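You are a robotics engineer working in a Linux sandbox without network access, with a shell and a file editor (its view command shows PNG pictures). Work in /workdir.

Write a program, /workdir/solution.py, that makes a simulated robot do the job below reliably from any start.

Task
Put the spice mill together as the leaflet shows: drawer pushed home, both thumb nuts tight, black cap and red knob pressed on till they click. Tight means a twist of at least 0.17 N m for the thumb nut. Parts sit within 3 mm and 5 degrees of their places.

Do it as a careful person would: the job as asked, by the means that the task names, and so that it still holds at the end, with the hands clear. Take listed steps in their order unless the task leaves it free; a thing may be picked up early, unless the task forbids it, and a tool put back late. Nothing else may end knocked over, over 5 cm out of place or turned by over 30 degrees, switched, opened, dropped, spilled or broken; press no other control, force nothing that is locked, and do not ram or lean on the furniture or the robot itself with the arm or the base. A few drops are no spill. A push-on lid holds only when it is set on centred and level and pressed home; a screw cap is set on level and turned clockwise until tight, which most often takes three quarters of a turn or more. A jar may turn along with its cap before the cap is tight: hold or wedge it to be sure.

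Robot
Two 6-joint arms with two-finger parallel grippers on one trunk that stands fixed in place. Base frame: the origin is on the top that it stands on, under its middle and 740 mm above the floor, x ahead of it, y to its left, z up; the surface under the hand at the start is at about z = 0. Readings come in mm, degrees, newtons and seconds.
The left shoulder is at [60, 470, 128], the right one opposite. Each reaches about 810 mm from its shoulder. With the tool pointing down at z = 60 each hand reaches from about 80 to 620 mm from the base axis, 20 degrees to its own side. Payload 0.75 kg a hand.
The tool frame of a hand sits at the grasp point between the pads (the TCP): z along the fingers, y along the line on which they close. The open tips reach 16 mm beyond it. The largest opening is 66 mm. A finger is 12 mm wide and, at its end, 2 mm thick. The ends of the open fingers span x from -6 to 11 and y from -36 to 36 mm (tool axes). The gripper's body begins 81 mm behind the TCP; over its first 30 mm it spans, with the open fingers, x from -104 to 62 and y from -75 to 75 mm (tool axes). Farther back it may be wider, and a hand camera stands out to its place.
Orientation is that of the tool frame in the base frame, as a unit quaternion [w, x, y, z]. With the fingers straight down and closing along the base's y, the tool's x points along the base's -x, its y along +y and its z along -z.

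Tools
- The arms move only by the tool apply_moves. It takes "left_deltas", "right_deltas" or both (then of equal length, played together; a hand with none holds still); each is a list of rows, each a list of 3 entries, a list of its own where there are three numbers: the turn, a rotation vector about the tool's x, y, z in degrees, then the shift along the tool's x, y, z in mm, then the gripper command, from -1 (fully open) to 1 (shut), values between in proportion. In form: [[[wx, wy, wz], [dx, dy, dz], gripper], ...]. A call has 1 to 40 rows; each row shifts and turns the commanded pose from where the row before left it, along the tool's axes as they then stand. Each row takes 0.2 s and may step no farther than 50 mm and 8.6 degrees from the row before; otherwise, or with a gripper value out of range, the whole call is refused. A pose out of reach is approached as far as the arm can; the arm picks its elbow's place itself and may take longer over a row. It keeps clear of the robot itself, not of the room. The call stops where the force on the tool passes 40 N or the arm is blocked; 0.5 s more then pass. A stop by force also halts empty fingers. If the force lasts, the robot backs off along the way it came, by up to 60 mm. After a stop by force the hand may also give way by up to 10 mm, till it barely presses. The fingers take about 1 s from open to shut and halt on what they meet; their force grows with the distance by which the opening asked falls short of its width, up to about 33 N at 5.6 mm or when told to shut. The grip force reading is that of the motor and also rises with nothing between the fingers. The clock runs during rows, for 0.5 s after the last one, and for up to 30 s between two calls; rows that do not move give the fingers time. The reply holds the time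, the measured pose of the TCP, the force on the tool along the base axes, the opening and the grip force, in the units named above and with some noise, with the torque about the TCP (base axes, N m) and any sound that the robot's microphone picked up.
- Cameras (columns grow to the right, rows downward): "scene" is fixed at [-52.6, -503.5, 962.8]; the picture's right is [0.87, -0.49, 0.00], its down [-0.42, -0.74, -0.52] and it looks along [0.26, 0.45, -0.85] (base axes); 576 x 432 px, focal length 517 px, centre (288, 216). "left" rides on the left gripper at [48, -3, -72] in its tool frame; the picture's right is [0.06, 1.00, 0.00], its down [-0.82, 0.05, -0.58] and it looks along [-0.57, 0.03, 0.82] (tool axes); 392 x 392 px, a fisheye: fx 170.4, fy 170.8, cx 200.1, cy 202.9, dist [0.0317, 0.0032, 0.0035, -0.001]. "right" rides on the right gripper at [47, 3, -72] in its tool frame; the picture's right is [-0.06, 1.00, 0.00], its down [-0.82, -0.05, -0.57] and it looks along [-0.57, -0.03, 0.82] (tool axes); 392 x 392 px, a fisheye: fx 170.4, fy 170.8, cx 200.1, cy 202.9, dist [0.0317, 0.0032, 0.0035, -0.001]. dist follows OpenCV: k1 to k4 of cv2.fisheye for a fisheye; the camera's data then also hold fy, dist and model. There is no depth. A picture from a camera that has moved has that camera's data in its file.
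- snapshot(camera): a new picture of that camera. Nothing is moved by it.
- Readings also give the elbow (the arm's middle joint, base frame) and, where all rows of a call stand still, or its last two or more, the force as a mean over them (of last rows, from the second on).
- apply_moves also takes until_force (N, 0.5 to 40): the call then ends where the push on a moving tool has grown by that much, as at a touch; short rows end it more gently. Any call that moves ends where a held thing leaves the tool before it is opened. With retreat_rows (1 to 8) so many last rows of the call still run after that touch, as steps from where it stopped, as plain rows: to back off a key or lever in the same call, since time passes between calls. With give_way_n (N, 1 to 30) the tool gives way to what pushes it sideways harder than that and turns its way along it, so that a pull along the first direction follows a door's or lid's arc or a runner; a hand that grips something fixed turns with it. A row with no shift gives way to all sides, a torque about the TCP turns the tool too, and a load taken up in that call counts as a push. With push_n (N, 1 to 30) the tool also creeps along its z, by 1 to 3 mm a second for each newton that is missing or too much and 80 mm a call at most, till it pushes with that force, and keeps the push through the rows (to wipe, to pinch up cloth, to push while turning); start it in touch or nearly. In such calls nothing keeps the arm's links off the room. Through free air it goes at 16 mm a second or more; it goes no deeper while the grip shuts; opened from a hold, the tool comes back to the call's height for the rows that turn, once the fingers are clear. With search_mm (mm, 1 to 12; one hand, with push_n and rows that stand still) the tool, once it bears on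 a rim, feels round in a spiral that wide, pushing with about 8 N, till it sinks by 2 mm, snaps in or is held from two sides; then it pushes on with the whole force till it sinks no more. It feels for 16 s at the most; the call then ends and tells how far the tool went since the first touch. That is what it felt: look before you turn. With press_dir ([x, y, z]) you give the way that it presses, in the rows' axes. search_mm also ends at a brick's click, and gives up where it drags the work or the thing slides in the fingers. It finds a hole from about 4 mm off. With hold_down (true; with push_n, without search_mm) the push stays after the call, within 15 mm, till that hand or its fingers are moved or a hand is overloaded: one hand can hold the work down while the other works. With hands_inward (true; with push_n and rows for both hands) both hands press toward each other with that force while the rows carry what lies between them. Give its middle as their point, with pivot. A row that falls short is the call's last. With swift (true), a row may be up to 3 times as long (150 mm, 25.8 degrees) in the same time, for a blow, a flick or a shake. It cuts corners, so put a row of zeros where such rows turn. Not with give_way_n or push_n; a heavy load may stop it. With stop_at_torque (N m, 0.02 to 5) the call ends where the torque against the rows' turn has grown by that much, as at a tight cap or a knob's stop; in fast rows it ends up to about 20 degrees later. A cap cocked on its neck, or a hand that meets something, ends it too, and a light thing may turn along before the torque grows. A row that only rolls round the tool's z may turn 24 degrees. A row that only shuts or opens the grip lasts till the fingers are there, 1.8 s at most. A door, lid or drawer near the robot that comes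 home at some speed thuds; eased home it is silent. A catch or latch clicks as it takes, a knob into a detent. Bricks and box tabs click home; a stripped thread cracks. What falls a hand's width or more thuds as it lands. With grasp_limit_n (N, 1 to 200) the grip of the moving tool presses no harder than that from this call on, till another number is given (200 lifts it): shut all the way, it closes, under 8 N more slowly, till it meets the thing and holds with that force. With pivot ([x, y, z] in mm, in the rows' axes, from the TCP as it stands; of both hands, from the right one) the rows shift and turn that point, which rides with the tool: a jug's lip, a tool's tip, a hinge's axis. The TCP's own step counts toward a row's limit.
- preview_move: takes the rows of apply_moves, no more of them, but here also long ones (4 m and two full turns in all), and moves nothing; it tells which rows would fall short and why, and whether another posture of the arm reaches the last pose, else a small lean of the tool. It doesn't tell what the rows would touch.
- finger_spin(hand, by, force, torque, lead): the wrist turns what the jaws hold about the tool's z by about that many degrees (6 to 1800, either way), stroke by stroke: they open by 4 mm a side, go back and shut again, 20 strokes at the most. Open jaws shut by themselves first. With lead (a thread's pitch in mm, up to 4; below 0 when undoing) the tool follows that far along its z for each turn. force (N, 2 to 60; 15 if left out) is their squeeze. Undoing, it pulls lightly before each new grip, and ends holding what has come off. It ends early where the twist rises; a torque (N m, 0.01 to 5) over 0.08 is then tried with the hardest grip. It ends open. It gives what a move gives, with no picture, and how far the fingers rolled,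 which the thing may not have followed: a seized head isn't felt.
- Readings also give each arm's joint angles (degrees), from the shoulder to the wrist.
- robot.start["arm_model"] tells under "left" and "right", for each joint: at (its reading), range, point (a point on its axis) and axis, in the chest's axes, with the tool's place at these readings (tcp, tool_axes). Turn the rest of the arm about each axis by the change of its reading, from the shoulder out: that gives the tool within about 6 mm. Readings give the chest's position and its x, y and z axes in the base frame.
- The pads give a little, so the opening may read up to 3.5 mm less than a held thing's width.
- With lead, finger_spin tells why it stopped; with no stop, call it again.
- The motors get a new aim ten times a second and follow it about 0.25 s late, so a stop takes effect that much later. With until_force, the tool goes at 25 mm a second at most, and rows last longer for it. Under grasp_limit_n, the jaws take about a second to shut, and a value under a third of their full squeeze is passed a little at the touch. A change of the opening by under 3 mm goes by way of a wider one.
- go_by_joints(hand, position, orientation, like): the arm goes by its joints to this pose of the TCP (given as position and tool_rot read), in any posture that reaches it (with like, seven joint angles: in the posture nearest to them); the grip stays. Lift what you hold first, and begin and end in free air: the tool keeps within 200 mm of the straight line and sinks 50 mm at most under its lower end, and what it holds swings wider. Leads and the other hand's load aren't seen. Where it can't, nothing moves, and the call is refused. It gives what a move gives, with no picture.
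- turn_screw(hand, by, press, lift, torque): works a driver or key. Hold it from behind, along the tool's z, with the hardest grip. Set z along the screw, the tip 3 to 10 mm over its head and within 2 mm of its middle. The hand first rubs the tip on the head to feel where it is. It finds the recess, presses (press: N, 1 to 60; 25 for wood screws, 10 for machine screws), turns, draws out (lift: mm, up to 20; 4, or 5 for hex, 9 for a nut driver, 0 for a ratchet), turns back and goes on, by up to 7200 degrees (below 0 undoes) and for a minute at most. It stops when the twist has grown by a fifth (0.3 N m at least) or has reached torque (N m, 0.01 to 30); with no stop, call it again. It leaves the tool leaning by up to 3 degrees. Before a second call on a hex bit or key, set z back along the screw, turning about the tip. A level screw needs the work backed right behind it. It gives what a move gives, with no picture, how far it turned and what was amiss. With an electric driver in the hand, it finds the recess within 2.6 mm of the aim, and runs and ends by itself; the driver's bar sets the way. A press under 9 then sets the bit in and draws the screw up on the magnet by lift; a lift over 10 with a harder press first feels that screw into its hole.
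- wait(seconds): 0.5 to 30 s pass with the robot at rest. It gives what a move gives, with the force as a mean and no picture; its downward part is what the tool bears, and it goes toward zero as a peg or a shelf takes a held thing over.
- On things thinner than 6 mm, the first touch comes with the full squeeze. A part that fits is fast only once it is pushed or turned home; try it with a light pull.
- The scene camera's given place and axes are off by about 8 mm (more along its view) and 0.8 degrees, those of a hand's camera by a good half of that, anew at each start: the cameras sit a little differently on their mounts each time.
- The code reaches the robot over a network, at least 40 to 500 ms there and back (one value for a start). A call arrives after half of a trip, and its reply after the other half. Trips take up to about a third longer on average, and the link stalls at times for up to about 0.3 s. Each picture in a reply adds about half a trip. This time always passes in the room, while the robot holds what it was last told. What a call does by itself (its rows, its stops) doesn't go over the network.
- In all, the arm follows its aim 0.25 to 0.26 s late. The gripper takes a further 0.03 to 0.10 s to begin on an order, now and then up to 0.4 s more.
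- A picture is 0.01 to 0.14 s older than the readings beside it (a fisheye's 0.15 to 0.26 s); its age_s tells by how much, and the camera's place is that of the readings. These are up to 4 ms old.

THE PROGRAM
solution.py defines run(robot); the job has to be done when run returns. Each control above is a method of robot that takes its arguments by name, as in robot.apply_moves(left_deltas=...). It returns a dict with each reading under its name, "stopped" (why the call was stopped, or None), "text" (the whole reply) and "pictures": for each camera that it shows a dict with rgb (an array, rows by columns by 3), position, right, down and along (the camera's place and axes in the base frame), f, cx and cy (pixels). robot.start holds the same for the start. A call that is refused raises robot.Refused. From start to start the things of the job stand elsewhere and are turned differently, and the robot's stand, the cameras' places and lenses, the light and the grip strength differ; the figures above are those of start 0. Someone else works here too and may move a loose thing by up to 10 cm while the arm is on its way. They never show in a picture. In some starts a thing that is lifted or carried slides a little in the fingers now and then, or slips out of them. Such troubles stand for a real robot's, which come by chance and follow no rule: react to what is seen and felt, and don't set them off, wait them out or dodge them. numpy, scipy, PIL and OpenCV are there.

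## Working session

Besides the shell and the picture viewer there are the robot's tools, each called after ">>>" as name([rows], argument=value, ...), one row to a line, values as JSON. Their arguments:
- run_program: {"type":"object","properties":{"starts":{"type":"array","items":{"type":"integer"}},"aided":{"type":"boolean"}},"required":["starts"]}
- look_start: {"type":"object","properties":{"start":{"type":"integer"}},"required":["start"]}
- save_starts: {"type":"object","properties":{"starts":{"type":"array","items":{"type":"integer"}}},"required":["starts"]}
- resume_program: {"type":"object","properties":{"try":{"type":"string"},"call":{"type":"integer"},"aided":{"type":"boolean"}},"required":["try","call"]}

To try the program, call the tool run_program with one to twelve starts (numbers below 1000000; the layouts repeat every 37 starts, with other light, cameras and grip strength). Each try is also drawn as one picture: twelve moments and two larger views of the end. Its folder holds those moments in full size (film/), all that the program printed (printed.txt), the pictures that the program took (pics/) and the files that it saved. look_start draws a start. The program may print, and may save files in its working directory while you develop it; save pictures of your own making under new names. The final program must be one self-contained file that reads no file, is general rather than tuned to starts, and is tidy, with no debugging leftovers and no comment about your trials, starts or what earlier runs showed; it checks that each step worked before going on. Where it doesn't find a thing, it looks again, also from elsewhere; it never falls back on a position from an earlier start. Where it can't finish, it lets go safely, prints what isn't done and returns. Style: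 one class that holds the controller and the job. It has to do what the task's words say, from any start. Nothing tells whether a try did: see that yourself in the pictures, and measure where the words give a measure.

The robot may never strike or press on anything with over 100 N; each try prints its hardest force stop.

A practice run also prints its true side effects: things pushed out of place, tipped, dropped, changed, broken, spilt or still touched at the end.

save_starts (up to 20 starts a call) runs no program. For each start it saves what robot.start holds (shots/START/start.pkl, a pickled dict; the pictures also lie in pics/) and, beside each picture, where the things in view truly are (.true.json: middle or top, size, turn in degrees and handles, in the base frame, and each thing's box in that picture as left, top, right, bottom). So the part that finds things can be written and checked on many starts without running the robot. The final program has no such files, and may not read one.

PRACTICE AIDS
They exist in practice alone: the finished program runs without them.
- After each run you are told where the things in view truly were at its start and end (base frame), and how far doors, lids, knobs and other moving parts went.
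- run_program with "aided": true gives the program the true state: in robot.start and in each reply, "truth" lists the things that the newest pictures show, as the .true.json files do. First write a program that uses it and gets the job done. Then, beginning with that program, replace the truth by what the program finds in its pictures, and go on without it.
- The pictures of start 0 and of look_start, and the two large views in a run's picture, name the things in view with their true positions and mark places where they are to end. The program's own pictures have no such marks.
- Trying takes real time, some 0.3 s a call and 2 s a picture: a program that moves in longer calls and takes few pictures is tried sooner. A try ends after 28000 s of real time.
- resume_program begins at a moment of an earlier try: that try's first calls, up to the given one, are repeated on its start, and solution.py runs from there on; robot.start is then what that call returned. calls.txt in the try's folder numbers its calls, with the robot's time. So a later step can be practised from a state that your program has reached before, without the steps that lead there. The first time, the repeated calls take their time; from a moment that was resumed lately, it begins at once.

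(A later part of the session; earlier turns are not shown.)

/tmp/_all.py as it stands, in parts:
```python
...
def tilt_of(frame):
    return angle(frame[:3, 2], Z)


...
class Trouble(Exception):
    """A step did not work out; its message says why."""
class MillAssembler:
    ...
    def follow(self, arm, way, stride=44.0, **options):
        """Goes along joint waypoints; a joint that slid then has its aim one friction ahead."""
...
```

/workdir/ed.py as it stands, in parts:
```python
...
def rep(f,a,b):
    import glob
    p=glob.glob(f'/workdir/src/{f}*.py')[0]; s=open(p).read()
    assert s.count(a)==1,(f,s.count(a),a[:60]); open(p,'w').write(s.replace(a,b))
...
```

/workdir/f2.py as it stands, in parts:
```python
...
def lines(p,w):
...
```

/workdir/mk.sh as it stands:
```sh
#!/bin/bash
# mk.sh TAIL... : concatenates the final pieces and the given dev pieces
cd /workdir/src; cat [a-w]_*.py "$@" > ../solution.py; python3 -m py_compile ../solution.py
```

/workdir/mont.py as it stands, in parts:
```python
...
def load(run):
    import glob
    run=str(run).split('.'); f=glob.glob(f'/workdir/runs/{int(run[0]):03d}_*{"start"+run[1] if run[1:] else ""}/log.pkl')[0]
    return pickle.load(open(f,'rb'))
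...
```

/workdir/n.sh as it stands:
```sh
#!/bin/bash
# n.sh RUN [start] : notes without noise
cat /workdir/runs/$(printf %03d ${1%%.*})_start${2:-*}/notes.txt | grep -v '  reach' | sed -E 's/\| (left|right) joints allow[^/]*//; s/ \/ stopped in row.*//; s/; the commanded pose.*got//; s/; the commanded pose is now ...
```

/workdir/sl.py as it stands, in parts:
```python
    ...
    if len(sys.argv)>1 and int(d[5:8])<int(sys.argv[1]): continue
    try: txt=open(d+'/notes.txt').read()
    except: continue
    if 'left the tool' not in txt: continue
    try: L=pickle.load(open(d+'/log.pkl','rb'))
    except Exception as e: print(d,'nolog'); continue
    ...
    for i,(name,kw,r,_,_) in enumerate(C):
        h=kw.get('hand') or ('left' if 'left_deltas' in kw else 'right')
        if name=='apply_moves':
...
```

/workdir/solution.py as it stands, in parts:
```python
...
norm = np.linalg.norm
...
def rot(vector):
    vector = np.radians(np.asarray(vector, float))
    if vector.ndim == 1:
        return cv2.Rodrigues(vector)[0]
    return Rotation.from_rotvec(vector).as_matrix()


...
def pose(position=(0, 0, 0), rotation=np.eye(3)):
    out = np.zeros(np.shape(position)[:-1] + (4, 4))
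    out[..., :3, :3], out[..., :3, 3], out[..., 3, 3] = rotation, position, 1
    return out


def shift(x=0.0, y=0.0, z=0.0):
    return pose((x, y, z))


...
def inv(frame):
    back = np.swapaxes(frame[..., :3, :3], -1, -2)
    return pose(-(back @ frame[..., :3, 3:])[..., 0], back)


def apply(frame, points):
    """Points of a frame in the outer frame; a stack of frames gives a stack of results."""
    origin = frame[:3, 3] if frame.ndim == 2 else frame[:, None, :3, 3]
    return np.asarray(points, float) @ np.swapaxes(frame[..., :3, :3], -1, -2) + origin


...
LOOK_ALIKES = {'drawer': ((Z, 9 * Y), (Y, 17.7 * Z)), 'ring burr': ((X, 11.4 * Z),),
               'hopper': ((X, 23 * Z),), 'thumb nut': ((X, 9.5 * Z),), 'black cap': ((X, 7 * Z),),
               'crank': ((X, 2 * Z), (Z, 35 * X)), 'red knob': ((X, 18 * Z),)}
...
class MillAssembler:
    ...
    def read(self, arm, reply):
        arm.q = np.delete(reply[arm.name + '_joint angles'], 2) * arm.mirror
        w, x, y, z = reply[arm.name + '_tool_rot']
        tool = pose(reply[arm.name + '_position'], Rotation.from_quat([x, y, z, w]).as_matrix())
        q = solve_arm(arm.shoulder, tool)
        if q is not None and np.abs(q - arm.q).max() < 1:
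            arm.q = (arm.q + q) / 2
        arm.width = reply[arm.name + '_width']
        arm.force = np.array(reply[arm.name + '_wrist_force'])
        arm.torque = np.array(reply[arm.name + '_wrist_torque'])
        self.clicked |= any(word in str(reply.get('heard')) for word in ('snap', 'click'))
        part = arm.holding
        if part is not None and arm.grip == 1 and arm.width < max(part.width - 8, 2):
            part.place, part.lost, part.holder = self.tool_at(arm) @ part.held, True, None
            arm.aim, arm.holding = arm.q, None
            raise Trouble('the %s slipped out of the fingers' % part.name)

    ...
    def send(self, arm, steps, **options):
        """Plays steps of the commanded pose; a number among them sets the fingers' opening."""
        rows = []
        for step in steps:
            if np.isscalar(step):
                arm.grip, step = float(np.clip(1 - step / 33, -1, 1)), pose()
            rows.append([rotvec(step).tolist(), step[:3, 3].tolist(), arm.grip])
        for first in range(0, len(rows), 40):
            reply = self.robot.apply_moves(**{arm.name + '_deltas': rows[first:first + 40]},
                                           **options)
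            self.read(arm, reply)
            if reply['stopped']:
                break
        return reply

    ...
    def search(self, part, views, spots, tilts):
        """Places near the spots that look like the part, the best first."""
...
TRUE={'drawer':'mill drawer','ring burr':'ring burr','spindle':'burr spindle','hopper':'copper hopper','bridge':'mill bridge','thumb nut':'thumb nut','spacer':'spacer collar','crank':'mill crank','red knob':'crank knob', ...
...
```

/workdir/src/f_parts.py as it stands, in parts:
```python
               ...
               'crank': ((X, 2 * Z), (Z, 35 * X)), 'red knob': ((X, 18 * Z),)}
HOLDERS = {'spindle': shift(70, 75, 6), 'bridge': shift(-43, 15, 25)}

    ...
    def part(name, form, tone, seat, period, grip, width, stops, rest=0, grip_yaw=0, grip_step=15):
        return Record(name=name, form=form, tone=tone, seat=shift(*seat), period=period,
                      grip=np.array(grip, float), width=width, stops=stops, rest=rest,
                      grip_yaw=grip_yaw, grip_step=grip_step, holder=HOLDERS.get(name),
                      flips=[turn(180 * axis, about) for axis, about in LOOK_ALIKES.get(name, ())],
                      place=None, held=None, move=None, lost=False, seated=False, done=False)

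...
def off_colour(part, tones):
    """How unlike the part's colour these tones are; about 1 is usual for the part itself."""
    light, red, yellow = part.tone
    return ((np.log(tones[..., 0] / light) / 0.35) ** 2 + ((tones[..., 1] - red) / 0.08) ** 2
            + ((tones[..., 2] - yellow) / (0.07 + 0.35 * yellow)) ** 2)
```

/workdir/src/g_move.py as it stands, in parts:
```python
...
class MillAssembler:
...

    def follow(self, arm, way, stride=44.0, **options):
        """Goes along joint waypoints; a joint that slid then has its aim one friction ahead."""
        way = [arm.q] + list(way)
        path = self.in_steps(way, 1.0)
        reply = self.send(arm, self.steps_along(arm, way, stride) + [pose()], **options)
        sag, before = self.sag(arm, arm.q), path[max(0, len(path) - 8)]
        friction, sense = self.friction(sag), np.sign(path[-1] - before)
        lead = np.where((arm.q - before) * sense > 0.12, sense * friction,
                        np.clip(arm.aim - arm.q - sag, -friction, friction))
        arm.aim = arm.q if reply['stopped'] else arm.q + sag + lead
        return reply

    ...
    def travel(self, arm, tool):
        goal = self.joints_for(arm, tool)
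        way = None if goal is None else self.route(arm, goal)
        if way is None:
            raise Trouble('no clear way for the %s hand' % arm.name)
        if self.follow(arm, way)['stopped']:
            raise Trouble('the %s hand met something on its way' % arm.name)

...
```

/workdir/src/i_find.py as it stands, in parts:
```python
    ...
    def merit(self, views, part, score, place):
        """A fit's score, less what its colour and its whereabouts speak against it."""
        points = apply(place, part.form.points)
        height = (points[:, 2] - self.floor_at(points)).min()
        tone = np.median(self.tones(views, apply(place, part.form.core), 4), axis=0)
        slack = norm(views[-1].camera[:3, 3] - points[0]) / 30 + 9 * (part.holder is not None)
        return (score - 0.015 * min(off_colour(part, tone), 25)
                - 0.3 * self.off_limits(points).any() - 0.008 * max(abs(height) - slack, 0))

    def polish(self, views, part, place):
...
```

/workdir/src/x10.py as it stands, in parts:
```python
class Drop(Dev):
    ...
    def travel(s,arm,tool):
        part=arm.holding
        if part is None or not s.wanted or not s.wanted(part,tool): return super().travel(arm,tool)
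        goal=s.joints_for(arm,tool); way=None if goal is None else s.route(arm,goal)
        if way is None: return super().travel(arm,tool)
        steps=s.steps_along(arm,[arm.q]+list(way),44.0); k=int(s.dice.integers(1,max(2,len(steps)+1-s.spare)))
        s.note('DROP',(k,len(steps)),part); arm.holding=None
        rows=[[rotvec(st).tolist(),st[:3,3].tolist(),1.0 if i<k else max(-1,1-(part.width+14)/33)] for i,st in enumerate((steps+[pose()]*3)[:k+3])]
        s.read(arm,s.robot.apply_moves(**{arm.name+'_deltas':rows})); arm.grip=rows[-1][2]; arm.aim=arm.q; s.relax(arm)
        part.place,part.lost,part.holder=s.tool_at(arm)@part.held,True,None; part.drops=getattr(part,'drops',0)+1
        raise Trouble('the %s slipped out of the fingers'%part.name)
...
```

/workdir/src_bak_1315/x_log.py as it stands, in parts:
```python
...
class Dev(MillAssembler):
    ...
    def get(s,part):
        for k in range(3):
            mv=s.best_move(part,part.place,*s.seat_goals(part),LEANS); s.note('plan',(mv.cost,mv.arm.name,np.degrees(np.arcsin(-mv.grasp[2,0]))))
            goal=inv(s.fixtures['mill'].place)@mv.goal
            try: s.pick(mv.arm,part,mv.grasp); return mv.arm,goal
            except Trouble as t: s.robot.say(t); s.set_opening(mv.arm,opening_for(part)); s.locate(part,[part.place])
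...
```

```bash
cd /workdir && cat > dr.py <<'EOF'
"""dr.py RUN : one line per drop"""
import pickle,glob,sys,re,collections,numpy as np
from solution import TRUE,pose,rot,Z,shift,inv,apply,norm
np.set_printoptions(precision=0,suppress=True)
for d in sorted(glob.glob('runs/%03d_start*'%int(sys.argv[1]))):
    L=pickle.load(open(d+'/log.pkl','rb')); log=L['log']; lines=open(d+'/notes.txt').read().split('\n')
    marks=[i for i,l in enumerate(lines) if re.search(r'slipped out|RESULT|GAVE UP|^END|=====',l)]
    mill=[t for l in log for t in (l['truth'] or []) if 'body' in t['name']][0]
    M=pose([*mill['centre'][:2],0],rot(Z*mill['yaw']))@shift(0,27.5)
    for a,b in zip(marks,marks[1:]):
        g=re.match(r'\d+ p(\d+) (\d+)s +TROUBLE the (.*) slipped',lines[a])
        if not g: continue
        p=int(g[1]); name=g[3]; seg=lines[a+1:b+1]
        c=int(lines[a].split()[0])-L['base']; h=[x[2] for x in L['calls'][:c] if 't' in x[2]][-1]; kw=[x[1] for x in L['calls'][:c] if x[0]=='apply_moves'][-1]
        hand=np.array(h[('left' if 'left_deltas' in kw else 'right')+'_position'])
        ts=None
        for l in log[p+1:p+25]:
            ts=[t for t in l['truth'] or [] if t['name']==TRUE[name]]
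            if ts and (name!='thumb nut' or min(norm((t['centre']-hand)[:2]) for t in ts)<150): break
        t=min(ts,key=lambda t:norm((t['centre']-hand)[:2])) if ts else None
        tr=collections.Counter(re.sub(r'the |'+name,'',l.split('TROUBLE')[1]).strip()[:16] for l in seg if 'TROUBLE' in l and 'slipped' not in l)
        end='FAIL' if 'GAVE' in lines[b] else 'ok'+(re.search(r'\[.*?\]',lines[b])[0] if 'RESULT' in lines[b] else '')
        w=''
        if t:
            m=apply(inv(M),t['centre']); w=f"{np.array(t['centre'])} T{t['tilt']} d{norm((t['centre']-hand)[:2]):.0f}"+(f" M{m}" if abs(m[0])<100 and -145<m[1]<90 else '')
        n=sum('second' in l for l in seg)
        print(d.split('start')[1],f'p{p}',name[:7],f'h{hand[2]:.0f}',re.sub(r'\.| +(?= )','',w),end,f's{n}',' '.join(f'{k}*{v}' for k,v in tr.items()))
EOF
python3 dr.py 36 > v/dr36.txt; grep -c . v/dr36.txt; grep -c FAIL v/dr36.txt; grep -E "FAIL|\*" v/dr36.txt | cut -c1-130
```

```text
116
33
0 p53 drawer h216 [437 339 29] T90 d178 FAIL s1 no hand gets a h*6
0 p71 ring bu h168 [305 80 87] T153 d11 M[ 0 -8 87] FAIL s14 is nowhere to be*5 is no longer the*1
0 p212 spindle h206 [315 70 104] T77 d20 M[ 10 2 104] FAIL s13 is nowhere to be*7
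0 p416 bridge h212 [349 173 11] T134 d6 M[-93 36 11] FAIL s1 no hand gets a h*6
0 p526 red kno h160 [357 1 18] T135 d54 M[79 44 18] FAIL s2 fingers came dow*7
0 p559 black c h204 [344 13 23] T87 d51 M[67 32 23] FAIL s1 no hand gets a h*6
1 p107 ring bu h198 [-11 70 13] T180 d219 FAIL s18 is nowhere to be*6
1 p251 spindle h202 [237 45 88] T75 d32 M[-31 24 88] FAIL s12 is nowhere to be*7
1 p439 hopper h187 [140 116 27] T78 d62 FAIL s1 no hand gets a h*6
1 p458 bridge h208 [282 76 85] T180 d29 M[ -4 -23 85] FAIL s13 is nowhere to be*5 no hand gets a h*1
1 p610 thumb n h176 [297 100 92] T41 d39 M[ 19 -40 92] FAIL s10 is nowhere to be*7
1 p779 crank h210 [338 48 26] T0 d80 M[-36 -77 26] FAIL s18 is nowhere to be*7
1 p963 black c h209 [ 287 -117 8] T180 d119 ok s3 is no longer the*1
1 p980 black c h219 [297 -1 8] T180 d40 M[-82 -33 8] FAIL s7 is no longer the*2 fingers missed*2 fingers came dow*1
10 p62 ring bu h166 [333 -7 87] T50 d12 M[-2 -3 87] FAIL s9 is nowhere to be*7
10 p199 spindle h207 [255 48 18] T106 d99 M[ 77 -56 18] FAIL s6 is nowhere to be*1 fingers came dow*1 no hand gets a h*5
10 p296 bridge h190 [386 80 26] T90 d50 M[-54 -90 26] FAIL s7 is nowhere to be*2 no hand gets a h*5
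10 p418 thumb n h220 [ 296 -253 17] T180 d190 ok[0] s4 fingers came dow*2
10 p475 spacer h221 [ 451 -188 8] T90 d144 ok s2 right hand canno*1
10 p513 crank h123 [ 388 -347 11] T0 d116 FAIL s7 no hand gets a h*6
3 p100 ring bu h254 [327 20 91] T47 d10 M[ -0 -11 91] FAIL s18 is nowhere to be*6
3 p240 spindle h210 [346 113 20] T91 d34 M[ 28 -101 20] FAIL s2 no hand gets a h*7
3 p282 bridge h209 [350 40 85] T0 d45 M[-11 -39 85] FAIL s2 no hand gets a h*6
3 p342 thumb n h190 [ 351 -151 11] T57 d78 ok[1] s1 fingers came dow*1
3 p359 spacer h208 [319 3 72] T17 d14 M[-2 8 72] FAIL s16 is nowhere to be*7
3 p562 red kno h86 [143 -34 11] T80 d45 FAIL s0 is nowhere to be*6
3 p693 black c h170 [412 -66 13] T81 d39 FAIL s4 no hand gets a h*6
6 p50 drawer h175 [ 251 -203 39] T90 d167 FAIL s2 no hand gets a h*7
6 p84 spindle h242 [241 154 9] T96 d73 FAIL s2 is nowhere to be*1 no hand gets a h*6
6 p152 hopper h238 [239 78 104] T0 d52 M[-40 34 104] FAIL s12 is nowhere to be*5 no hand gets a h*1
6 p282 bridge h205 [241 170 14] T11 d140 FAIL s4 no hand gets a h*7
6 p457 red kno h228 [435 -17 15] T69 d111 FAIL s0 is nowhere to be*6
6 p560 black c h157 [345 63 23] T89 d101 M[67 38 23] FAIL s8 fingers missed*5 fingers came dow*1 is no longer the*1
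9 p85 ring bu h240 [511 -17 17] T16 d133 M[65 83 17] FAIL s8 is nowhere to be*7
9 p219 spindle h180 [398 157 25] T97 d6 FAIL s3 is nowhere to be*1 no hand gets a h*6
9 p385 thumb n h190 [ 92 102 7] T180 d347 FAIL s11 is nowhere to be*6
9 p518 thumb n h218 [116 83 7] T0 d214 FAIL s10 is nowhere to be*7
9 p706 crank h220 [366 -94 10] T90 d158 ok[6] s2 fingers came dow*1
```

```bash
cd /workdir && cat off.py | head -40; (for s in 0 1 3 6 9 10; do python3 t_rec.py 'nut|cap' 36.$s > v/rec_$s.txt 2>&1 & done; wait); cat v/rec_*.txt | awk '$6==0||$6==180||$6==179||$6==1' | cut -c1-100 | awk '{k=$3$6; if ($6>90 || n[k]++<9) print}' | sort -k3,3 -k6,6n
```

```text
"""offline replay helpers"""
import glob,pickle,sys,time,json
from mont import mont,load
src=''.join(open(f).read() for f in sorted(glob.glob('/workdir/src/[a-w]_*.py')))
open('/tmp/_all.py','w').write(src); exec(compile(src,'/tmp/_all.py','exec'))
np.set_printoptions(precision=2,suppress=True,linewidth=200)
class Replay:
    def __init__(s,d): s.start=d['start']; s.d=d
    def snapshot(s,camera): return {'pictures':{camera:s.l['pic']}}
def view_of(m,l):
    arm=m.arms[l['cam']=='right']; m.read(arm,l['read']); m.robot.l=l; v=m.look(arm); v.l=l; v.tag=l['tag']; return v
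def offline(run):
    d=load(run); m=MillAssembler(Replay(d)); m.d=d
    for arm in m.arms:
        vs=[]
        for p,w in [(d['start']['pictures'][arm.name],d['start'][arm.name+'_width'])]+[(l['pic'],l['read'][arm.name+'_width']) for l in d['log'] if l['cam']==arm.name and l['tag']=='fing']:
            v=prepare(p); v.width=w; vs.append(v)
        arm.mount,sc=find_mount(vs,arm.mount)
    m.views=[view_of(m,l) for l in d['log'] if l['tag']=='survey']
    T={}
    for t in d['start']['truth']+[t for l in d['log'] if l['tag']=='survey' for t in l['truth'] or []]: T[t['name'],round(t['centre'][0]/30) if t['name']=='thumb nut' else 0,round(t['centre'][1]/30) if t['name']=='thumb nut' else 0]=t
    m.truth=list(T.values()); return m
def true_place(m,name):
    t=[t for t in m.truth if t['name']==name][0]; P=pose([*t['centre'][:2],0],rot(Z*t['yaw']))
    return P@shift(0,27.5) if 'body' in name else P
def draw(view,shapes,sc=4,crop=None,pad=8,size=None):
    pts=[project(view.lens,apply(pl,visible_edges(view,f,pl,[(a,b) for a,b in shapes if b is not pl])[0])) for f,pl in shapes]
    if crop is None:
        a=np.vstack(pts) if sum(map(len,pts)) else np.array([[0,0],[391,391.]]); lo=np.maximum(a.min(0)-pad,0).astype(int); hi=np.minimum(a.max(0)+pad,view.rgb.shape[1::-1]).astype(int); crop=(*lo,*hi)
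    if size: sc=size/max(crop[2]-crop[0],crop[3]-crop[1])
    im=(view.rgb[crop[1]:crop[3],crop[0]:crop[2],::-1]**.8*255).astype(np.uint8); im=cv2.resize(im,None,fx=sc,fy=sc,interpolation=cv2.INTER_CUBIC)
    for k,p in enumerate(pts):
        for u in (p-crop[:2]+0.5)*sc-0.5: cv2.circle(im,(int(u[0]*16),int(u[1]*16)),12,[(0,255,0),(255,255,0),(255,0,255),(0,255,255)][k%4],-1,cv2.LINE_AA,4)
    return im
STARTS=(2,5,9,10,13,15,19,23,25,26,27,32)
FIX={'mill':MILL,'works board':WORKS_BOARD,'crank board':CRANK_BOARD,'leaflet':LEAFLET}
def calibrated(s):
    m=offline(f'9.{s}'); arms,fx=pickle.load(open(f'/tmp/cal{s}.pkl','rb'))
    for a,(o,b,g,mt) in zip(m.arms,arms): a.offsets,a.base,a.grey,a.mount=o,b,g,mt
    m.fixtures={n:Record(name=n,form=FIX[n],place=p) for n,p in fx.items()}
36.0 33 black cap T 0 | 0.42 t3 y-0 dz-2 | 0.36 t177 y-0 dz-4
36.0 555 black cap T 0 | 0.46 t2 y0 dz-2 | 0.39 t178 y0 dz-4
36.1 41 black cap T 0 | 0.32 t2 y0 dz-3 | 0.27 t178 y-0 dz-4
36.10 29 black cap T 0 | 0.30 t6 y-0 dz-1 | 0.26 t175 y0 dz-3
36.10 613 black cap T 0 | 0.37 t6 y-0 dz-1 | 0.31 t174 y0 dz-3
36.3 29 black cap T 0 | 0.43 t0 y-0 dz-3 | 0.36 t180 y-0 dz-4
36.3 689 black cap T 0 | 0.45 t1 y-0 dz-2 | 0.39 t179 y-0 dz-3
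36.6 29 black cap T 0 | 0.28 t5 y-0 dz-2 | 0.21 t176 y0 dz-3
36.9 55 black cap T 0 | 0.33 t3 y0 dz-2 | 0.27 t177 y-0 dz-3
36.1 1015 black cap T 180 | 0.36 t174 y0 dz-0 | 0.36 t3 y-0 dz1
36.1 976 black cap T 180 | 0.02 t2 y-0 dz2 | 0.05 t178 y0 dz0
36.0 29 thumb nut T 0 | 0.53 t4 y0 dz-1 | 0.34 t175 y0 dz4
36.0 39 thumb nut T 0 | 0.60 t2 y0 dz0 | 0.33 t178 y-0 dz5
36.0 428 thumb nut T 0 | 0.51 t1 y-0 dz0 | 0.31 t177 y0 dz5
36.0 437 thumb nut T 0 | 0.47 t4 y-0 dz-1 | 0.30 t171 y-0 dz3
36.0 453 thumb nut T 0 | 0.40 t1 y0 dz2 | 0.19 t179 y0 dz7
36.1 43 thumb nut T 0 | 0.53 t1 y0 dz-0 | 0.32 t177 y0 dz5
36.1 45 thumb nut T 0 | 0.57 t0 y0 dz-1 | 0.36 t179 y0 dz4
36.1 591 thumb nut T 0 | 0.50 t5 y-0 dz-1 | 0.32 t174 y0 dz4
36.1 600 thumb nut T 0 | 0.49 t1 y-0 dz-3 | 0.31 t178 y0 dz2
36.0 463 thumb nut T 180 | 0.43 t1 y0 dz-2 | 0.41 t177 y-0 dz2
36.10 370 thumb nut T 180 | 0.26 t5 y-0 dz-4 | 0.26 t175 y-0 dz1
36.10 376 thumb nut T 180 | 0.06 t71 y0 dz13 | 0.06 t109 y0 dz14
36.10 380 thumb nut T 180 | 0.49 t177 y0 dz-1 | 0.49 t2 y-0 dz-5
36.10 392 thumb nut T 180 | 0.26 t9 y-0 dz-2 | 0.26 t174 y0 dz1
36.10 442 thumb nut T 180 | 0.50 t177 y0 dz1 | 0.46 t1 y-0 dz-4
```

```bash
cd /workdir && cat ed.py && cat > /tmp/e.py <<'EOF'
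from ed import *
rep('f',"HOLDERS = {","UPSIDE_DOWN_BONUS = {'thumb nut': 0.11, 'black cap': 0.02}\nHOLDERS = {")
rep('i',"""        return (score - 0.015 * min(off_colour(part, tone), 25)
""","""        return (score - 0.015 * min(off_colour(part, tone), 25)
                + UPSIDE_DOWN_BONUS.get(part.name, 0) * (tilt_of(place) > 150 and score > 0.25)
""")
rep('g',"""        if self.follow(arm, way)['stopped']:
            raise Trouble('the %s hand met something on its way'""","""        if self.follow(arm, way, 44 if arm.holding is None else 28)['stopped']:
            raise Trouble('the %s hand met something on its way'""")
rep('g',"def follow(self, arm, way, stride=44.0, **options)","def follow(self, arm, way, stride, **options)")
EOF
PYTHONPATH=. python3 /tmp/e.py && grep -n "self.follow(" src/[a-w]_*.py | cut -c1-140 && sed -i 's/list(way),44.0)/list(way),28.0)/' src/x10.py && ./mk.sh x_log.py x9.py && cat src/x9.py
```

```text
"""rep(file, old, new): exact single replacement in src/"""
def rep(f,a,b):
    import glob
    p=glob.glob(f'/workdir/src/{f}*.py')[0]; s=open(p).read()
    assert s.count(a)==1,(f,s.count(a),a[:60]); open(p,'w').write(s.replace(a,b))
def cut(f,a,b,new):
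    """replaces from the start of a up to the start of b (None: the end)"""
    import glob
    p=glob.glob(f'/workdir/src/{f}*.py')[0]; s=open(p).read()
    assert s.count(a)==1,(f,s.count(a),a); i=s.index(a); j=len(s) if b is None else s.index(b,i+1); open(p,'w').write(s[:i]+new+s[j:])
src/g_move.py:243:        if self.follow(arm, way, 44 if arm.holding is None else 28)['stopped']:
src/g_move.py:255:        return self.follow(arm, self.line_to(arm, tool), stride, **options)
src/g_move.py:268:            if self.follow(arm, way, 25)['stopped']:
src/g_move.py:273:            self.follow(arm, [0.45 * arm.q + 0.55 * goal], 8)
src/g_move.py:286:        return self.follow(arm, way, stride, **options)
src/g_move.py:306:        self.follow(arm, way, 10)
src/m_screw.py:62:                self.follow(arm, [arm.q + share * (goal - arm.q)], 8)


@guarded
def run(lg):
    Dev(lg).run()
```

>>> run_program(starts=[14,19,23,7,2,5,13], aided=true)

```text
start 14: the program ran to its end; ended at 1475 s after 983 calls; force stops 0; side effects: none; picture: runs/037_start14/film.png
truly, at the start (base frame, mm): spice mill body middle [328.0, -38.0, 74.0], turned -106.0 degrees; mill drawer middle [143.0, 254.0, 28.0], turned 71.0 degrees; ring burr middle [459.0, 296.0, 13.0], turned 43.0 degrees; burr spindle middle [366.0, 222.0, 67.0], turned -99.0 degrees; copper hopper middle [294.0, 101.0, 23.0], turned 105.0 degrees; mill bridge middle [324.0, 342.0, 29.0], turned -99.0 degrees; spacer collar middle [424.0, -389.0, 9.0], turned 13.0 degrees; mill crank middle [144.0, -75.0, 11.0], turned -166.0 degrees; thumb nut middle [378.0, -302.0, 12.0], turned -43.0 degrees; thumb nut middle [429.0, -316.0, 7.0], turned 20.0 degrees; spindle cap middle [324.0, -234.0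, 18.0], turned -144.0 degrees; crank knob middle [154.0, -183.0, 18.0], turned 103.0 degrees; mill crank board middle [292.0, -260.0, 5.0], turned -91.0 degrees; spice mill leaflet middle [556.0, 34.0, 133.0], turned -91.0 degrees; mill works board middle [302.0, 302.0, 12.0], turned -99.0 degrees
truly, at the end (base frame, mm): spice mill body middle [343.0, -49.0, 74.0], turned -106.0 degrees; mill drawer middle [354.0, -53.0, 33.0], turned -106.0 degrees; ring burr middle [369.0, -57.0, 80.0], turned -16.0 degrees; burr spindle middle [370.0, -58.0, 117.0], turned -105.0 degrees; copper hopper middle [370.0, -56.0, 104.0], turned 138.0 degrees; mill bridge middle [370.0, -58.0, 131.0], turned 74.0 degrees; mill crank middle [361.0, -92.0, 161.0], turned -105.0 degrees; thumb nut middle [381.0, -17.0, 142.0], turned 26.0 degrees; thumb nut middle [358.0, -97.0, 142.0], turned 72.0 degrees; spindle cap middle [370.0, -58.0, 176.0], turned 94.0 degrees; crank knob middle [351.0, -127.0, 171.0], turned -177.0 degrees; shipping label middle [195.0, 620.0, 75.0], turned -90.0 degrees; label feeder middle [221.0, 620.0, 38.0], turned -90.0 degrees; mill works board middle [302.0, 302.0, 12.0], turned -99.0 degrees; mill crank board middle [292.0, -260.0, 5.0], turned -91.0 degrees; marmalade jar middle [70.0, 675.0, 26.0], turned -90.0 degrees
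The spice mill is put together.

start 19: the program ran to its end; ended at 1367 s after 840 calls; force stops 0; side effects: none; picture: runs/037_start19/film.png
truly, at the start (base frame, mm): spice mill body middle [295.0, 62.0, 74.0], turned -91.0 degrees; mill drawer middle [262.0, 224.0, 30.0], turned -138.0 degrees; ring burr middle [131.0, 245.0, 13.0], turned 104.0 degrees; burr spindle middle [379.0, 283.0, 67.0], turned -97.0 degrees; copper hopper middle [361.0, 503.0, 30.0], turned -6.0 degrees; mill bridge middle [333.0, 402.0, 29.0], turned -97.0 degrees; spacer collar middle [239.0, -193.0, 19.0], turned -160.0 degrees; mill crank middle [164.0, -209.0, 11.0], turned -143.0 degrees; thumb nut middle [128.0, 131.0, 7.0], turned -34.0 degrees; thumb nut middle [343.0, -358.0, 7.0], turned -97.0 degrees; spindle cap middle [234.0, -77.0, 8.0], turned -58.0 degrees; crank knob middle [432.0, 41.0, 18.0], turned 24.0 degrees; mill crank board middle [299.0, -227.0, 5.0], turned -85.0 degrees; spice mill leaflet middle [565.0, 77.0, 133.0], turned -89.0 degrees; mill works board middle [312.0, 361.0, 12.0], turned -97.0 degrees
truly, at the end (base frame, mm): spice mill body middle [295.0, 62.0, 74.0], turned -91.0 degrees; mill drawer middle [306.0, 61.0, 33.0], turned -91.0 degrees; ring burr middle [322.0, 61.0, 80.0], turned 89.0 degrees; burr spindle middle [322.0, 62.0, 117.0], turned 90.0 degrees; copper hopper middle [323.0, 61.0, 104.0], turned 143.0 degrees; mill bridge middle [322.0, 62.0, 131.0], turned -90.0 degrees; spacer collar middle [322.0, 62.0, 144.0], turned 19.0 degrees; mill crank middle [322.0, 28.0, 162.0], turned -90.0 degrees; thumb nut middle [323.0, 103.0, 142.0], turned 46.0 degrees; thumb nut middle [322.0, 19.0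, 142.0], turned -2.0 degrees; spindle cap middle [322.0, 62.0, 176.0], turned 53.0 degrees; crank knob middle [321.0, -8.0, 172.0], turned -55.0 degrees; mill works board middle [312.0, 361.0, 12.0], turned -97.0 degrees; shipping label middle [195.0, 670.0, 75.0], turned -90.0 degrees; label feeder middle [221.0, 670.0, 38.0], turned -90.0 degrees; mill crank board middle [299.0, -227.0, 5.0], turned -85.0 degrees
The spice mill is put together.

start 23: the program ran to its end; ended at 1217 s after 728 calls; force stops 0; side effects: none; picture: runs/037_start23/film.png
truly, at the start (base frame, mm): spice mill body middle [364.0, 22.0, 74.0], turned -108.0 degrees; mill drawer middle [203.0, 227.0, 30.0], turned 130.0 degrees; ring burr middle [321.0, 206.0, 30.0], turned -100.0 degrees; burr spindle middle [415.0, 200.0, 67.0], turned -90.0 degrees; copper hopper middle [262.0, 427.0, 23.0], turned -57.0 degrees; mill bridge middle [355.0, 313.0, 29.0], turned -90.0 degrees; spacer collar middle [463.0, -405.0, 8.0], turned -86.0 degrees; mill crank middle [223.0, -84.0, 11.0], turned 90.0 degrees; thumb nut middle [375.0, -134.0, 7.0], turned 104.0 degrees; thumb nut middle [220.0, -276.0, 7.0], turned 83.0 degrees; spindle cap middle [323.0, -422.0, 18.0], turned 179.0 degrees; crank knob middle [204.0, -393.0, 18.0], turned -47.0 degrees; mill crank board middle [356.0, -354.0, 5.0], turned -87.0 degrees; mill works board middle [340.0, 270.0, 12.0], turned -90.0 degrees; spice mill leaflet middle [591.0, -4.0, 133.0], turned -88.0 degrees
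truly, at the end (base frame, mm): spice mill body middle [365.0, 23.0, 74.0], turned -108.0 degrees; mill drawer middle [375.0, 19.0, 33.0], turned -108.0 degrees; ring burr middle [391.0, 14.0, 80.0], turned 72.0 degrees; burr spindle middle [390.0, 15.0, 117.0], turned 162.0 degrees; copper hopper middle [391.0, 13.0, 104.0], turned 141.0 degrees; mill bridge middle [390.0, 15.0, 131.0], turned 72.0 degrees; spacer collar middle [389.0, 15.0, 144.0], turned 150.0 degrees; mill crank middle [379.0, -18.0, 161.0], turned -108.0 degrees; thumb nut middle [378.0, -26.0, 142.0], turned -155.0 degrees; thumb nut middle [404.0, 54.0, 142.0], turned 155.0 degrees; spindle cap middle [389.0, 15.0, 176.0], turned 93.0 degrees; crank knob middle [367.0, -53.0, 172.0], turned -155.0 degrees; shipping label middle [245.0, 570.0, 75.0], turned -90.0 degrees; label feeder middle [271.0, 570.0, 38.0], turned -90.0 degrees; mill crank board middle [356.0, -354.0, 5.0], turned -87.0 degrees; mill works board middle [340.0, 270.0, 12.0], turned -90.0 degrees
The spice mill is put together.

start 7: the program ran to its end; ended at 1237 s after 773 calls; force stops 0; side effects: none; picture: runs/037_start7/film.png
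truly, at the start (base frame, mm): spice mill body middle [263.0, -43.0, 74.0], turned 49.0 degrees; mill drawer middle [190.0, 188.0, 31.0], turned 149.0 degrees; ring burr middle [428.0, 67.0, 13.0], turned -22.0 degrees; burr spindle middle [393.0, 180.0, 67.0], turned -97.0 degrees; copper hopper middle [479.0, 352.0, 30.0], turned -116.0 degrees; mill bridge middle [347.0, 299.0, 29.0], turned -97.0 degrees; spacer collar middle [472.0, -428.0, 9.0], turned 3.0 degrees; mill crank middle [351.0, -321.0, 21.0], turned -166.0 degrees; thumb nut middle [326.0, -267.0, 17.0], turned -103.0 degrees; thumb nut middle [505.0, -263.0, 7.0], turned -16.0 degrees; spindle cap middle [465.0, -277.0, 8.0], turned 3.0 degrees; crank knob middle [221.0, -282.0, 18.0], turned -147.0 degrees; mill crank board middle [339.0, -326.0, 5.0], turned -88.0 degrees; spice mill leaflet middle [581.0, 3.0, 133.0], turned -87.0 degrees; mill works board middle [327.0, 258.0, 12.0], turned -97.0 degrees
truly, at the end (base frame, mm): spice mill body middle [264.0, -43.0, 74.0], turned 49.0 degrees; mill drawer middle [255.0, -35.0, 33.0], turned 49.0 degrees; ring burr middle [244.0, -24.0, 80.0], turned -131.0 degrees; burr spindle middle [244.0, -24.0, 117.0], turned -133.0 degrees; copper hopper middle [244.0, -25.0, 104.0], turned 115.0 degrees; mill bridge middle [244.0, -24.0, 131.0], turned -132.0 degrees; spacer collar middle [244.0, -24.0, 145.0], turned -10.0 degrees; mill crank middle [267.0, 2.0, 161.0], turned 48.0 degrees; thumb nut middle [215.0, -56.0, 142.0], turned -17.0 degrees; thumb nut middle [271.0, 7.0, 142.0], turned 95.0 degrees; spindle cap middle [244.0, -24.0, 176.0], turned 2.0 degrees; crank knob middle [292.0, 29.0, 171.0], turned -64.0 degrees; shipping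 label middle [245.0, 570.0, 75.0], turned -90.0 degrees; label feeder middle [271.0, 570.0, 38.0], turned -90.0 degrees; mill crank board middle [339.0, -326.0, 5.0], turned -88.0 degrees; mill works board middle [327.0, 258.0, 12.0], turned -97.0 degrees
truly, parts that move: brown carton back top flap turns from 90 (shut) to 0 (open) degrees: 0 at the start, 0 to 0 on the way, 0 at the end; brown carton right top flap turns from 90 (shut) to 0 (open) degrees: -0 at the start, -0 to -0 on the way, -0 at the end
The spice mill is put together.

start 2: the program ran to its end; ended at 2025 s after 1144 calls; force stops 0; side effects: none; picture: runs/037_start2/film.png
truly, at the start (base frame, mm): spice mill body middle [359.0, 20.0, 74.0], turned 43.0 degrees; mill drawer middle [228.0, 265.0, 34.0], turned 69.0 degrees; ring burr middle [244.0, 437.0, 21.0], turned -156.0 degrees; burr spindle middle [421.0, 241.0, 67.0], turned -100.0 degrees; copper hopper middle [469.0, 318.0, 40.0], turned 115.0 degrees; mill bridge middle [381.0, 363.0, 29.0], turned -100.0 degrees; spacer collar middle [278.0, -388.0, 19.0], turned -121.0 degrees; mill crank middle [303.0, -125.0, 11.0], turned -178.0 degrees; thumb nut middle [445.0, -383.0, 7.0], turned 18.0 degrees; thumb nut middle [450.0, -332.0, 7.0], turned 102.0 degrees; spindle cap middle [172.0, -158.0, 8.0], turned -88.0 degrees; crank knob middle [142.0, -224.0, 11.0], turned -140.0 degrees; mill crank board middle [299.0, -292.0, 5.0], turned -103.0 degrees; spice mill leaflet middle [609.0, 7.0, 133.0], turned -89.0 degrees; mill works board middle [359.0, 323.0, 12.0], turned -100.0 degrees
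truly, at the end (base frame, mm): spice mill body middle [359.0, 21.0, 74.0], turned 44.0 degrees; mill drawer middle [351.0, 30.0, 33.0], turned 44.0 degrees; ring burr middle [340.0, 41.0, 80.0], turned -136.0 degrees; burr spindle middle [341.0, 42.0, 117.0], turned -137.0 degrees; copper hopper middle [341.0, 41.0, 104.0], turned -138.0 degrees; mill bridge middle [340.0, 42.0, 131.0], turned -136.0 degrees; spacer collar middle [340.0, 42.0, 144.0], turned 165.0 degrees; mill crank middle [365.0, 67.0, 161.0], turned 44.0 degrees; thumb nut middle [370.0, 70.0, 142.0], turned -56.0 degrees; thumb nut middle [310.0, 12.0, 142.0], turned -93.0 degrees; spindle cap middle [341.0, 43.0, 176.0], turned 2.0 degrees; crank knob middle [392.0, 92.0, 171.0], turned -92.0 degrees; shipping label middle [245.0, 620.0, 75.0], turned -90.0 degrees; label feeder middle [271.0, 620.0, 38.0], turned -90.0 degrees; mill works board middle [359.0, 323.0, 12.0], turned -100.0 degrees; mill crank board middle [299.0, -292.0, 5.0], turned -103.0 degrees
The spice mill is put together.

start 5: the program ran to its end; ended at 1579 s after 1064 calls; force stops 0; side effects: none; picture: runs/037_start5/film.png
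truly, at the start (base frame, mm): spice mill body middle [200.0, 102.0, 74.0], turned 81.0 degrees; mill drawer middle [202.0, 270.0, 35.0], turned -76.0 degrees; ring burr middle [208.0, 445.0, 30.0], turned -117.0 degrees; burr spindle middle [384.0, 286.0, 67.0], turned -90.0 degrees; copper hopper middle [431.0, 494.0, 30.0], turned -15.0 degrees; mill bridge middle [325.0, 399.0, 29.0], turned -90.0 degrees; spacer collar middle [355.0, -207.0, 19.0], turned 140.0 degrees; mill crank middle [296.0, -104.0, 11.0], turned -21.0 degrees; thumb nut middle [398.0, -334.0, 7.0], turned -22.0 degrees; thumb nut middle [420.0, -279.0, 12.0], turned 101.0 degrees; spindle cap middle [178.0, -229.0, 8.0], turned 110.0 degrees; crank knob middle [186.0, -344.0, 18.0], turned 149.0 degrees; mill crank board middle [320.0, -229.0, 5.0], turned -83.0 degrees; spice mill leaflet middle [548.0, 88.0, 133.0], turned -89.0 degrees; mill works board middle [310.0, 356.0, 12.0], turned -90.0 degrees
truly, at the end (base frame, mm): spice mill body middle [200.0, 102.0, 74.0], turned 81.0 degrees; ring burr middle [172.0, 106.0, 80.0], turned 171.0 degrees; burr spindle middle [173.0, 107.0, 117.0], turned -3.0 degrees; copper hopper middle [172.0, 106.0, 104.0], turned 147.0 degrees; mill bridge middle [174.0, 107.0, 132.0], turned 81.0 degrees; spacer collar middle [355.0, -207.0, 19.0], turned 140.0 degrees; mill crank middle [296.0, -104.0, 11.0], turned -21.0 degrees; thumb nut middle [166.0, 65.0, 142.0], turned -75.0 degrees; thumb nut middle [104.0, 385.0, 7.0], turned -80.0 degrees; spindle cap middle [178.0, -229.0, 8.0], turned 110.0 degrees; crank knob middle [186.0, -344.0, 18.0], turned 149.0 degrees; shipping label middle [195.0, 670.0, 75.0], turned -90.0 degrees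; mill works board middle [310.0, 356.0, 12.0], turned -90.0 degrees; label feeder middle [221.0, 670.0, 38.0], turned -90.0 degrees; mill crank board middle [320.0, -229.0, 5.0], turned -83.0 degrees
Stopped, because the thumb nut is nowhere to be seen.
Not done: thumb nut, spacer, crank, red knob, black cap.

start 13: the program ran to its end; ended at 1176 s after 819 calls; force stops 0; side effects: none; picture: runs/037_start13/film.png
truly, at the start (base frame, mm): spice mill body middle [288.0, -14.0, 74.0], turned 144.0 degrees; mill drawer middle [254.0, 419.0, 33.0], turned -144.0 degrees; ring burr middle [211.0, 196.0, 17.0], turned -20.0 degrees; burr spindle middle [420.0, 221.0, 67.0], turned -90.0 degrees; copper hopper middle [202.0, 324.0, 27.0], turned 51.0 degrees; mill bridge middle [359.0, 333.0, 29.0], turned -90.0 degrees; spacer collar middle [483.0, -134.0, 9.0], turned -23.0 degrees; mill crank middle [407.0, -356.0, 18.0], turned -107.0 degrees; thumb nut middle [428.0, -164.0, 7.0], turned -20.0 degrees; thumb nut middle [242.0, -388.0, 7.0], turned 94.0 degrees; spindle cap middle [436.0, -232.0, 8.0], turned -91.0 degrees; crank knob middle [203.0, -211.0, 18.0], turned -12.0 degrees; mill crank board middle [335.0, -247.0, 5.0], turned -87.0 degrees; mill works board middle [345.0, 290.0, 12.0], turned -90.0 degrees; spice mill leaflet middle [610.0, 17.0, 133.0], turned -90.0 degrees
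truly, at the end (base frame, mm): spice mill body middle [274.0, -11.0, 74.0], turned 153.0 degrees; mill drawer middle [269.0, -21.0, 33.0], turned 152.0 degrees; ring burr middle [262.0, -36.0, 80.0], turned 153.0 degrees; burr spindle middle [262.0, -36.0, 117.0], turned 154.0 degrees; copper hopper middle [261.0, -35.0, 104.0], turned -54.0 degrees; mill bridge middle [263.0, -36.0, 131.0], turned 153.0 degrees; spacer collar middle [262.0, -36.0, 144.0], turned -42.0 degrees; mill crank middle [231.0, -20.0, 162.0], turned 154.0 degrees; thumb nut middle [224.0, -17.0, 142.0], turned -74.0 degrees; thumb nut middle [299.0, -55.0, 142.0], turned 6.0 degrees; spindle cap middle [262.0, -35.0, 176.0], turned 72.0 degrees; crank knob middle [198.0, -4.0, 173.0], turned -126.0 degrees; label feeder middle [271.0, 620.0, 38.0], turned -90.0 degrees; mill works board middle [345.0, 290.0, 12.0], turned -90.0 degrees; mill crank board middle [335.0, -247.0, 5.0], turned -87.0 degrees
The spice mill is put together.
```

```bash
cd /workdir; for s in 14 19 23 7 2 5 13; do echo "## $s"; W=130 ./n.sh 37 $s | grep -E "=====|TROUBLE|END" | sed -E 's/===== (.*)/[\1]/' | awk '/^\[/{p=$0;next}{print p,$0}' | cut -c1-120 | head -14; done
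```

```text
## 14
[drawer] 205 p88 335s TROUBLE the drawer does not go into its slot
[drawer] 224 p92 355s TROUBLE the drawer does not go into its slot
[drawer] 240 p96 372s TROUBLE the drawer does not go into its slot
[ring burr] 343 p120 513s TROUBLE the ring burr does not sit right
[crank] 842 p215 1291s TROUBLE the crank slipped out of the fingers
[black cap] END t 1475.3 cpu 96 real 1427 in calls 1276 MB 679
## 19
[thumb nut] 328 p101 551s TROUBLE the thumb nut slipped out of the fingers
[black cap] END t 1366.9 cpu 101 real 1272 in calls 1112 MB 553
## 23
[ring burr] 144 p55 265s TROUBLE the left hand cannot reach there
[black cap] END t 1216.9 cpu 81 real 1225 in calls 1084 MB 482
## 7
[black cap] END t 1237.4 cpu 104 real 1200 in calls 1044 MB 509
## 2
 132 p60 271s TROUBLE the crank is nowhere to be seen
 218 p99 473s TROUBLE the crank is nowhere to be seen
 303 p138 672s TROUBLE the crank is nowhere to be seen
 392 p178 899s TROUBLE the crank is nowhere to be seen
[black cap] END t 2024.6 cpu 366 real 1901 in calls 1460 MB 760
## 5
[spindle] 181 p64 300s TROUBLE the spindle slipped out of the fingers
[spindle] 309 p116 501s TROUBLE the spindle is nowhere to be seen
[spindle] 354 p136 570s TROUBLE the spindle is nowhere to be seen
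[spindle] 405 p158 652s TROUBLE the spindle is nowhere to be seen
[thumb nut] 719 p238 1101s TROUBLE the thumb nut is upside down and slides down its stud
[thumb nut] 779 p253 1188s TROUBLE the thumb nut is no longer there
[thumb nut] 833 p277 1266s TROUBLE the thumb nut is nowhere to be seen
[thumb nut] 881 p299 1330s TROUBLE the thumb nut is nowhere to be seen
[thumb nut] 921 p317 1382s TROUBLE the thumb nut is nowhere to be seen
[thumb nut] 969 p339 1450s TROUBLE the thumb nut is nowhere to be seen
[thumb nut] 1013 p359 1506s TROUBLE the thumb nut is nowhere to be seen
[thumb nut] 1061 p381 1573s TROUBLE the thumb nut is nowhere to be seen
[thumb nut] END t 1578.9 cpu 177 real 1452 in calls 1211 MB 555
## 13
[black cap] END t 1175.5 cpu 84 real 1197 in calls 1060 MB 482
```

```bash
cd /workdir && cat > mv2.py <<'EOF'
"""mv2.py RUN : where the mill truly moved"""
import pickle,glob,sys,numpy as np
for d in sorted(glob.glob('runs/%03d_start%s'%(int(sys.argv[1]),sys.argv[2] if len(sys.argv)>2 else '*'))):
    L=pickle.load(open(d+'/log.pkl','rb')); last=None
    for i,l in enumerate(L['log']):
        t=[t for t in l['truth'] or [] if 'body' in t['name']]
        if not t: continue
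        c=np.r_[t[0]['centre'][:2],t[0]['yaw']]
        if last is not None and np.abs(c-last[0]).max()>2.5: print(d[5:],'p',last[1],'->',i,'calls',last[2]+L['base'],l['call']+L['base'],c-last[0],l['tag'])
        last=(c,i,l['call'])
EOF
python3 mv2.py 37
```

```text
037_start13 p 137 -> 138 calls 509 541 [-10.   2.   4.] inspect
037_start13 p 148 -> 149 calls 620 627 [-3.  0.  2.] inspect
037_start14 p 87 -> 88 calls 199 201 [ 3. -5.  3.] measure
037_start14 p 91 -> 92 calls 218 220 [ 1. -3.  1.] measure
037_start14 p 95 -> 96 calls 234 236 [ 2. -3.  2.] measure
037_start14 p 199 -> 200 calls 773 781 [ 9.  1. -6.] inspect
```

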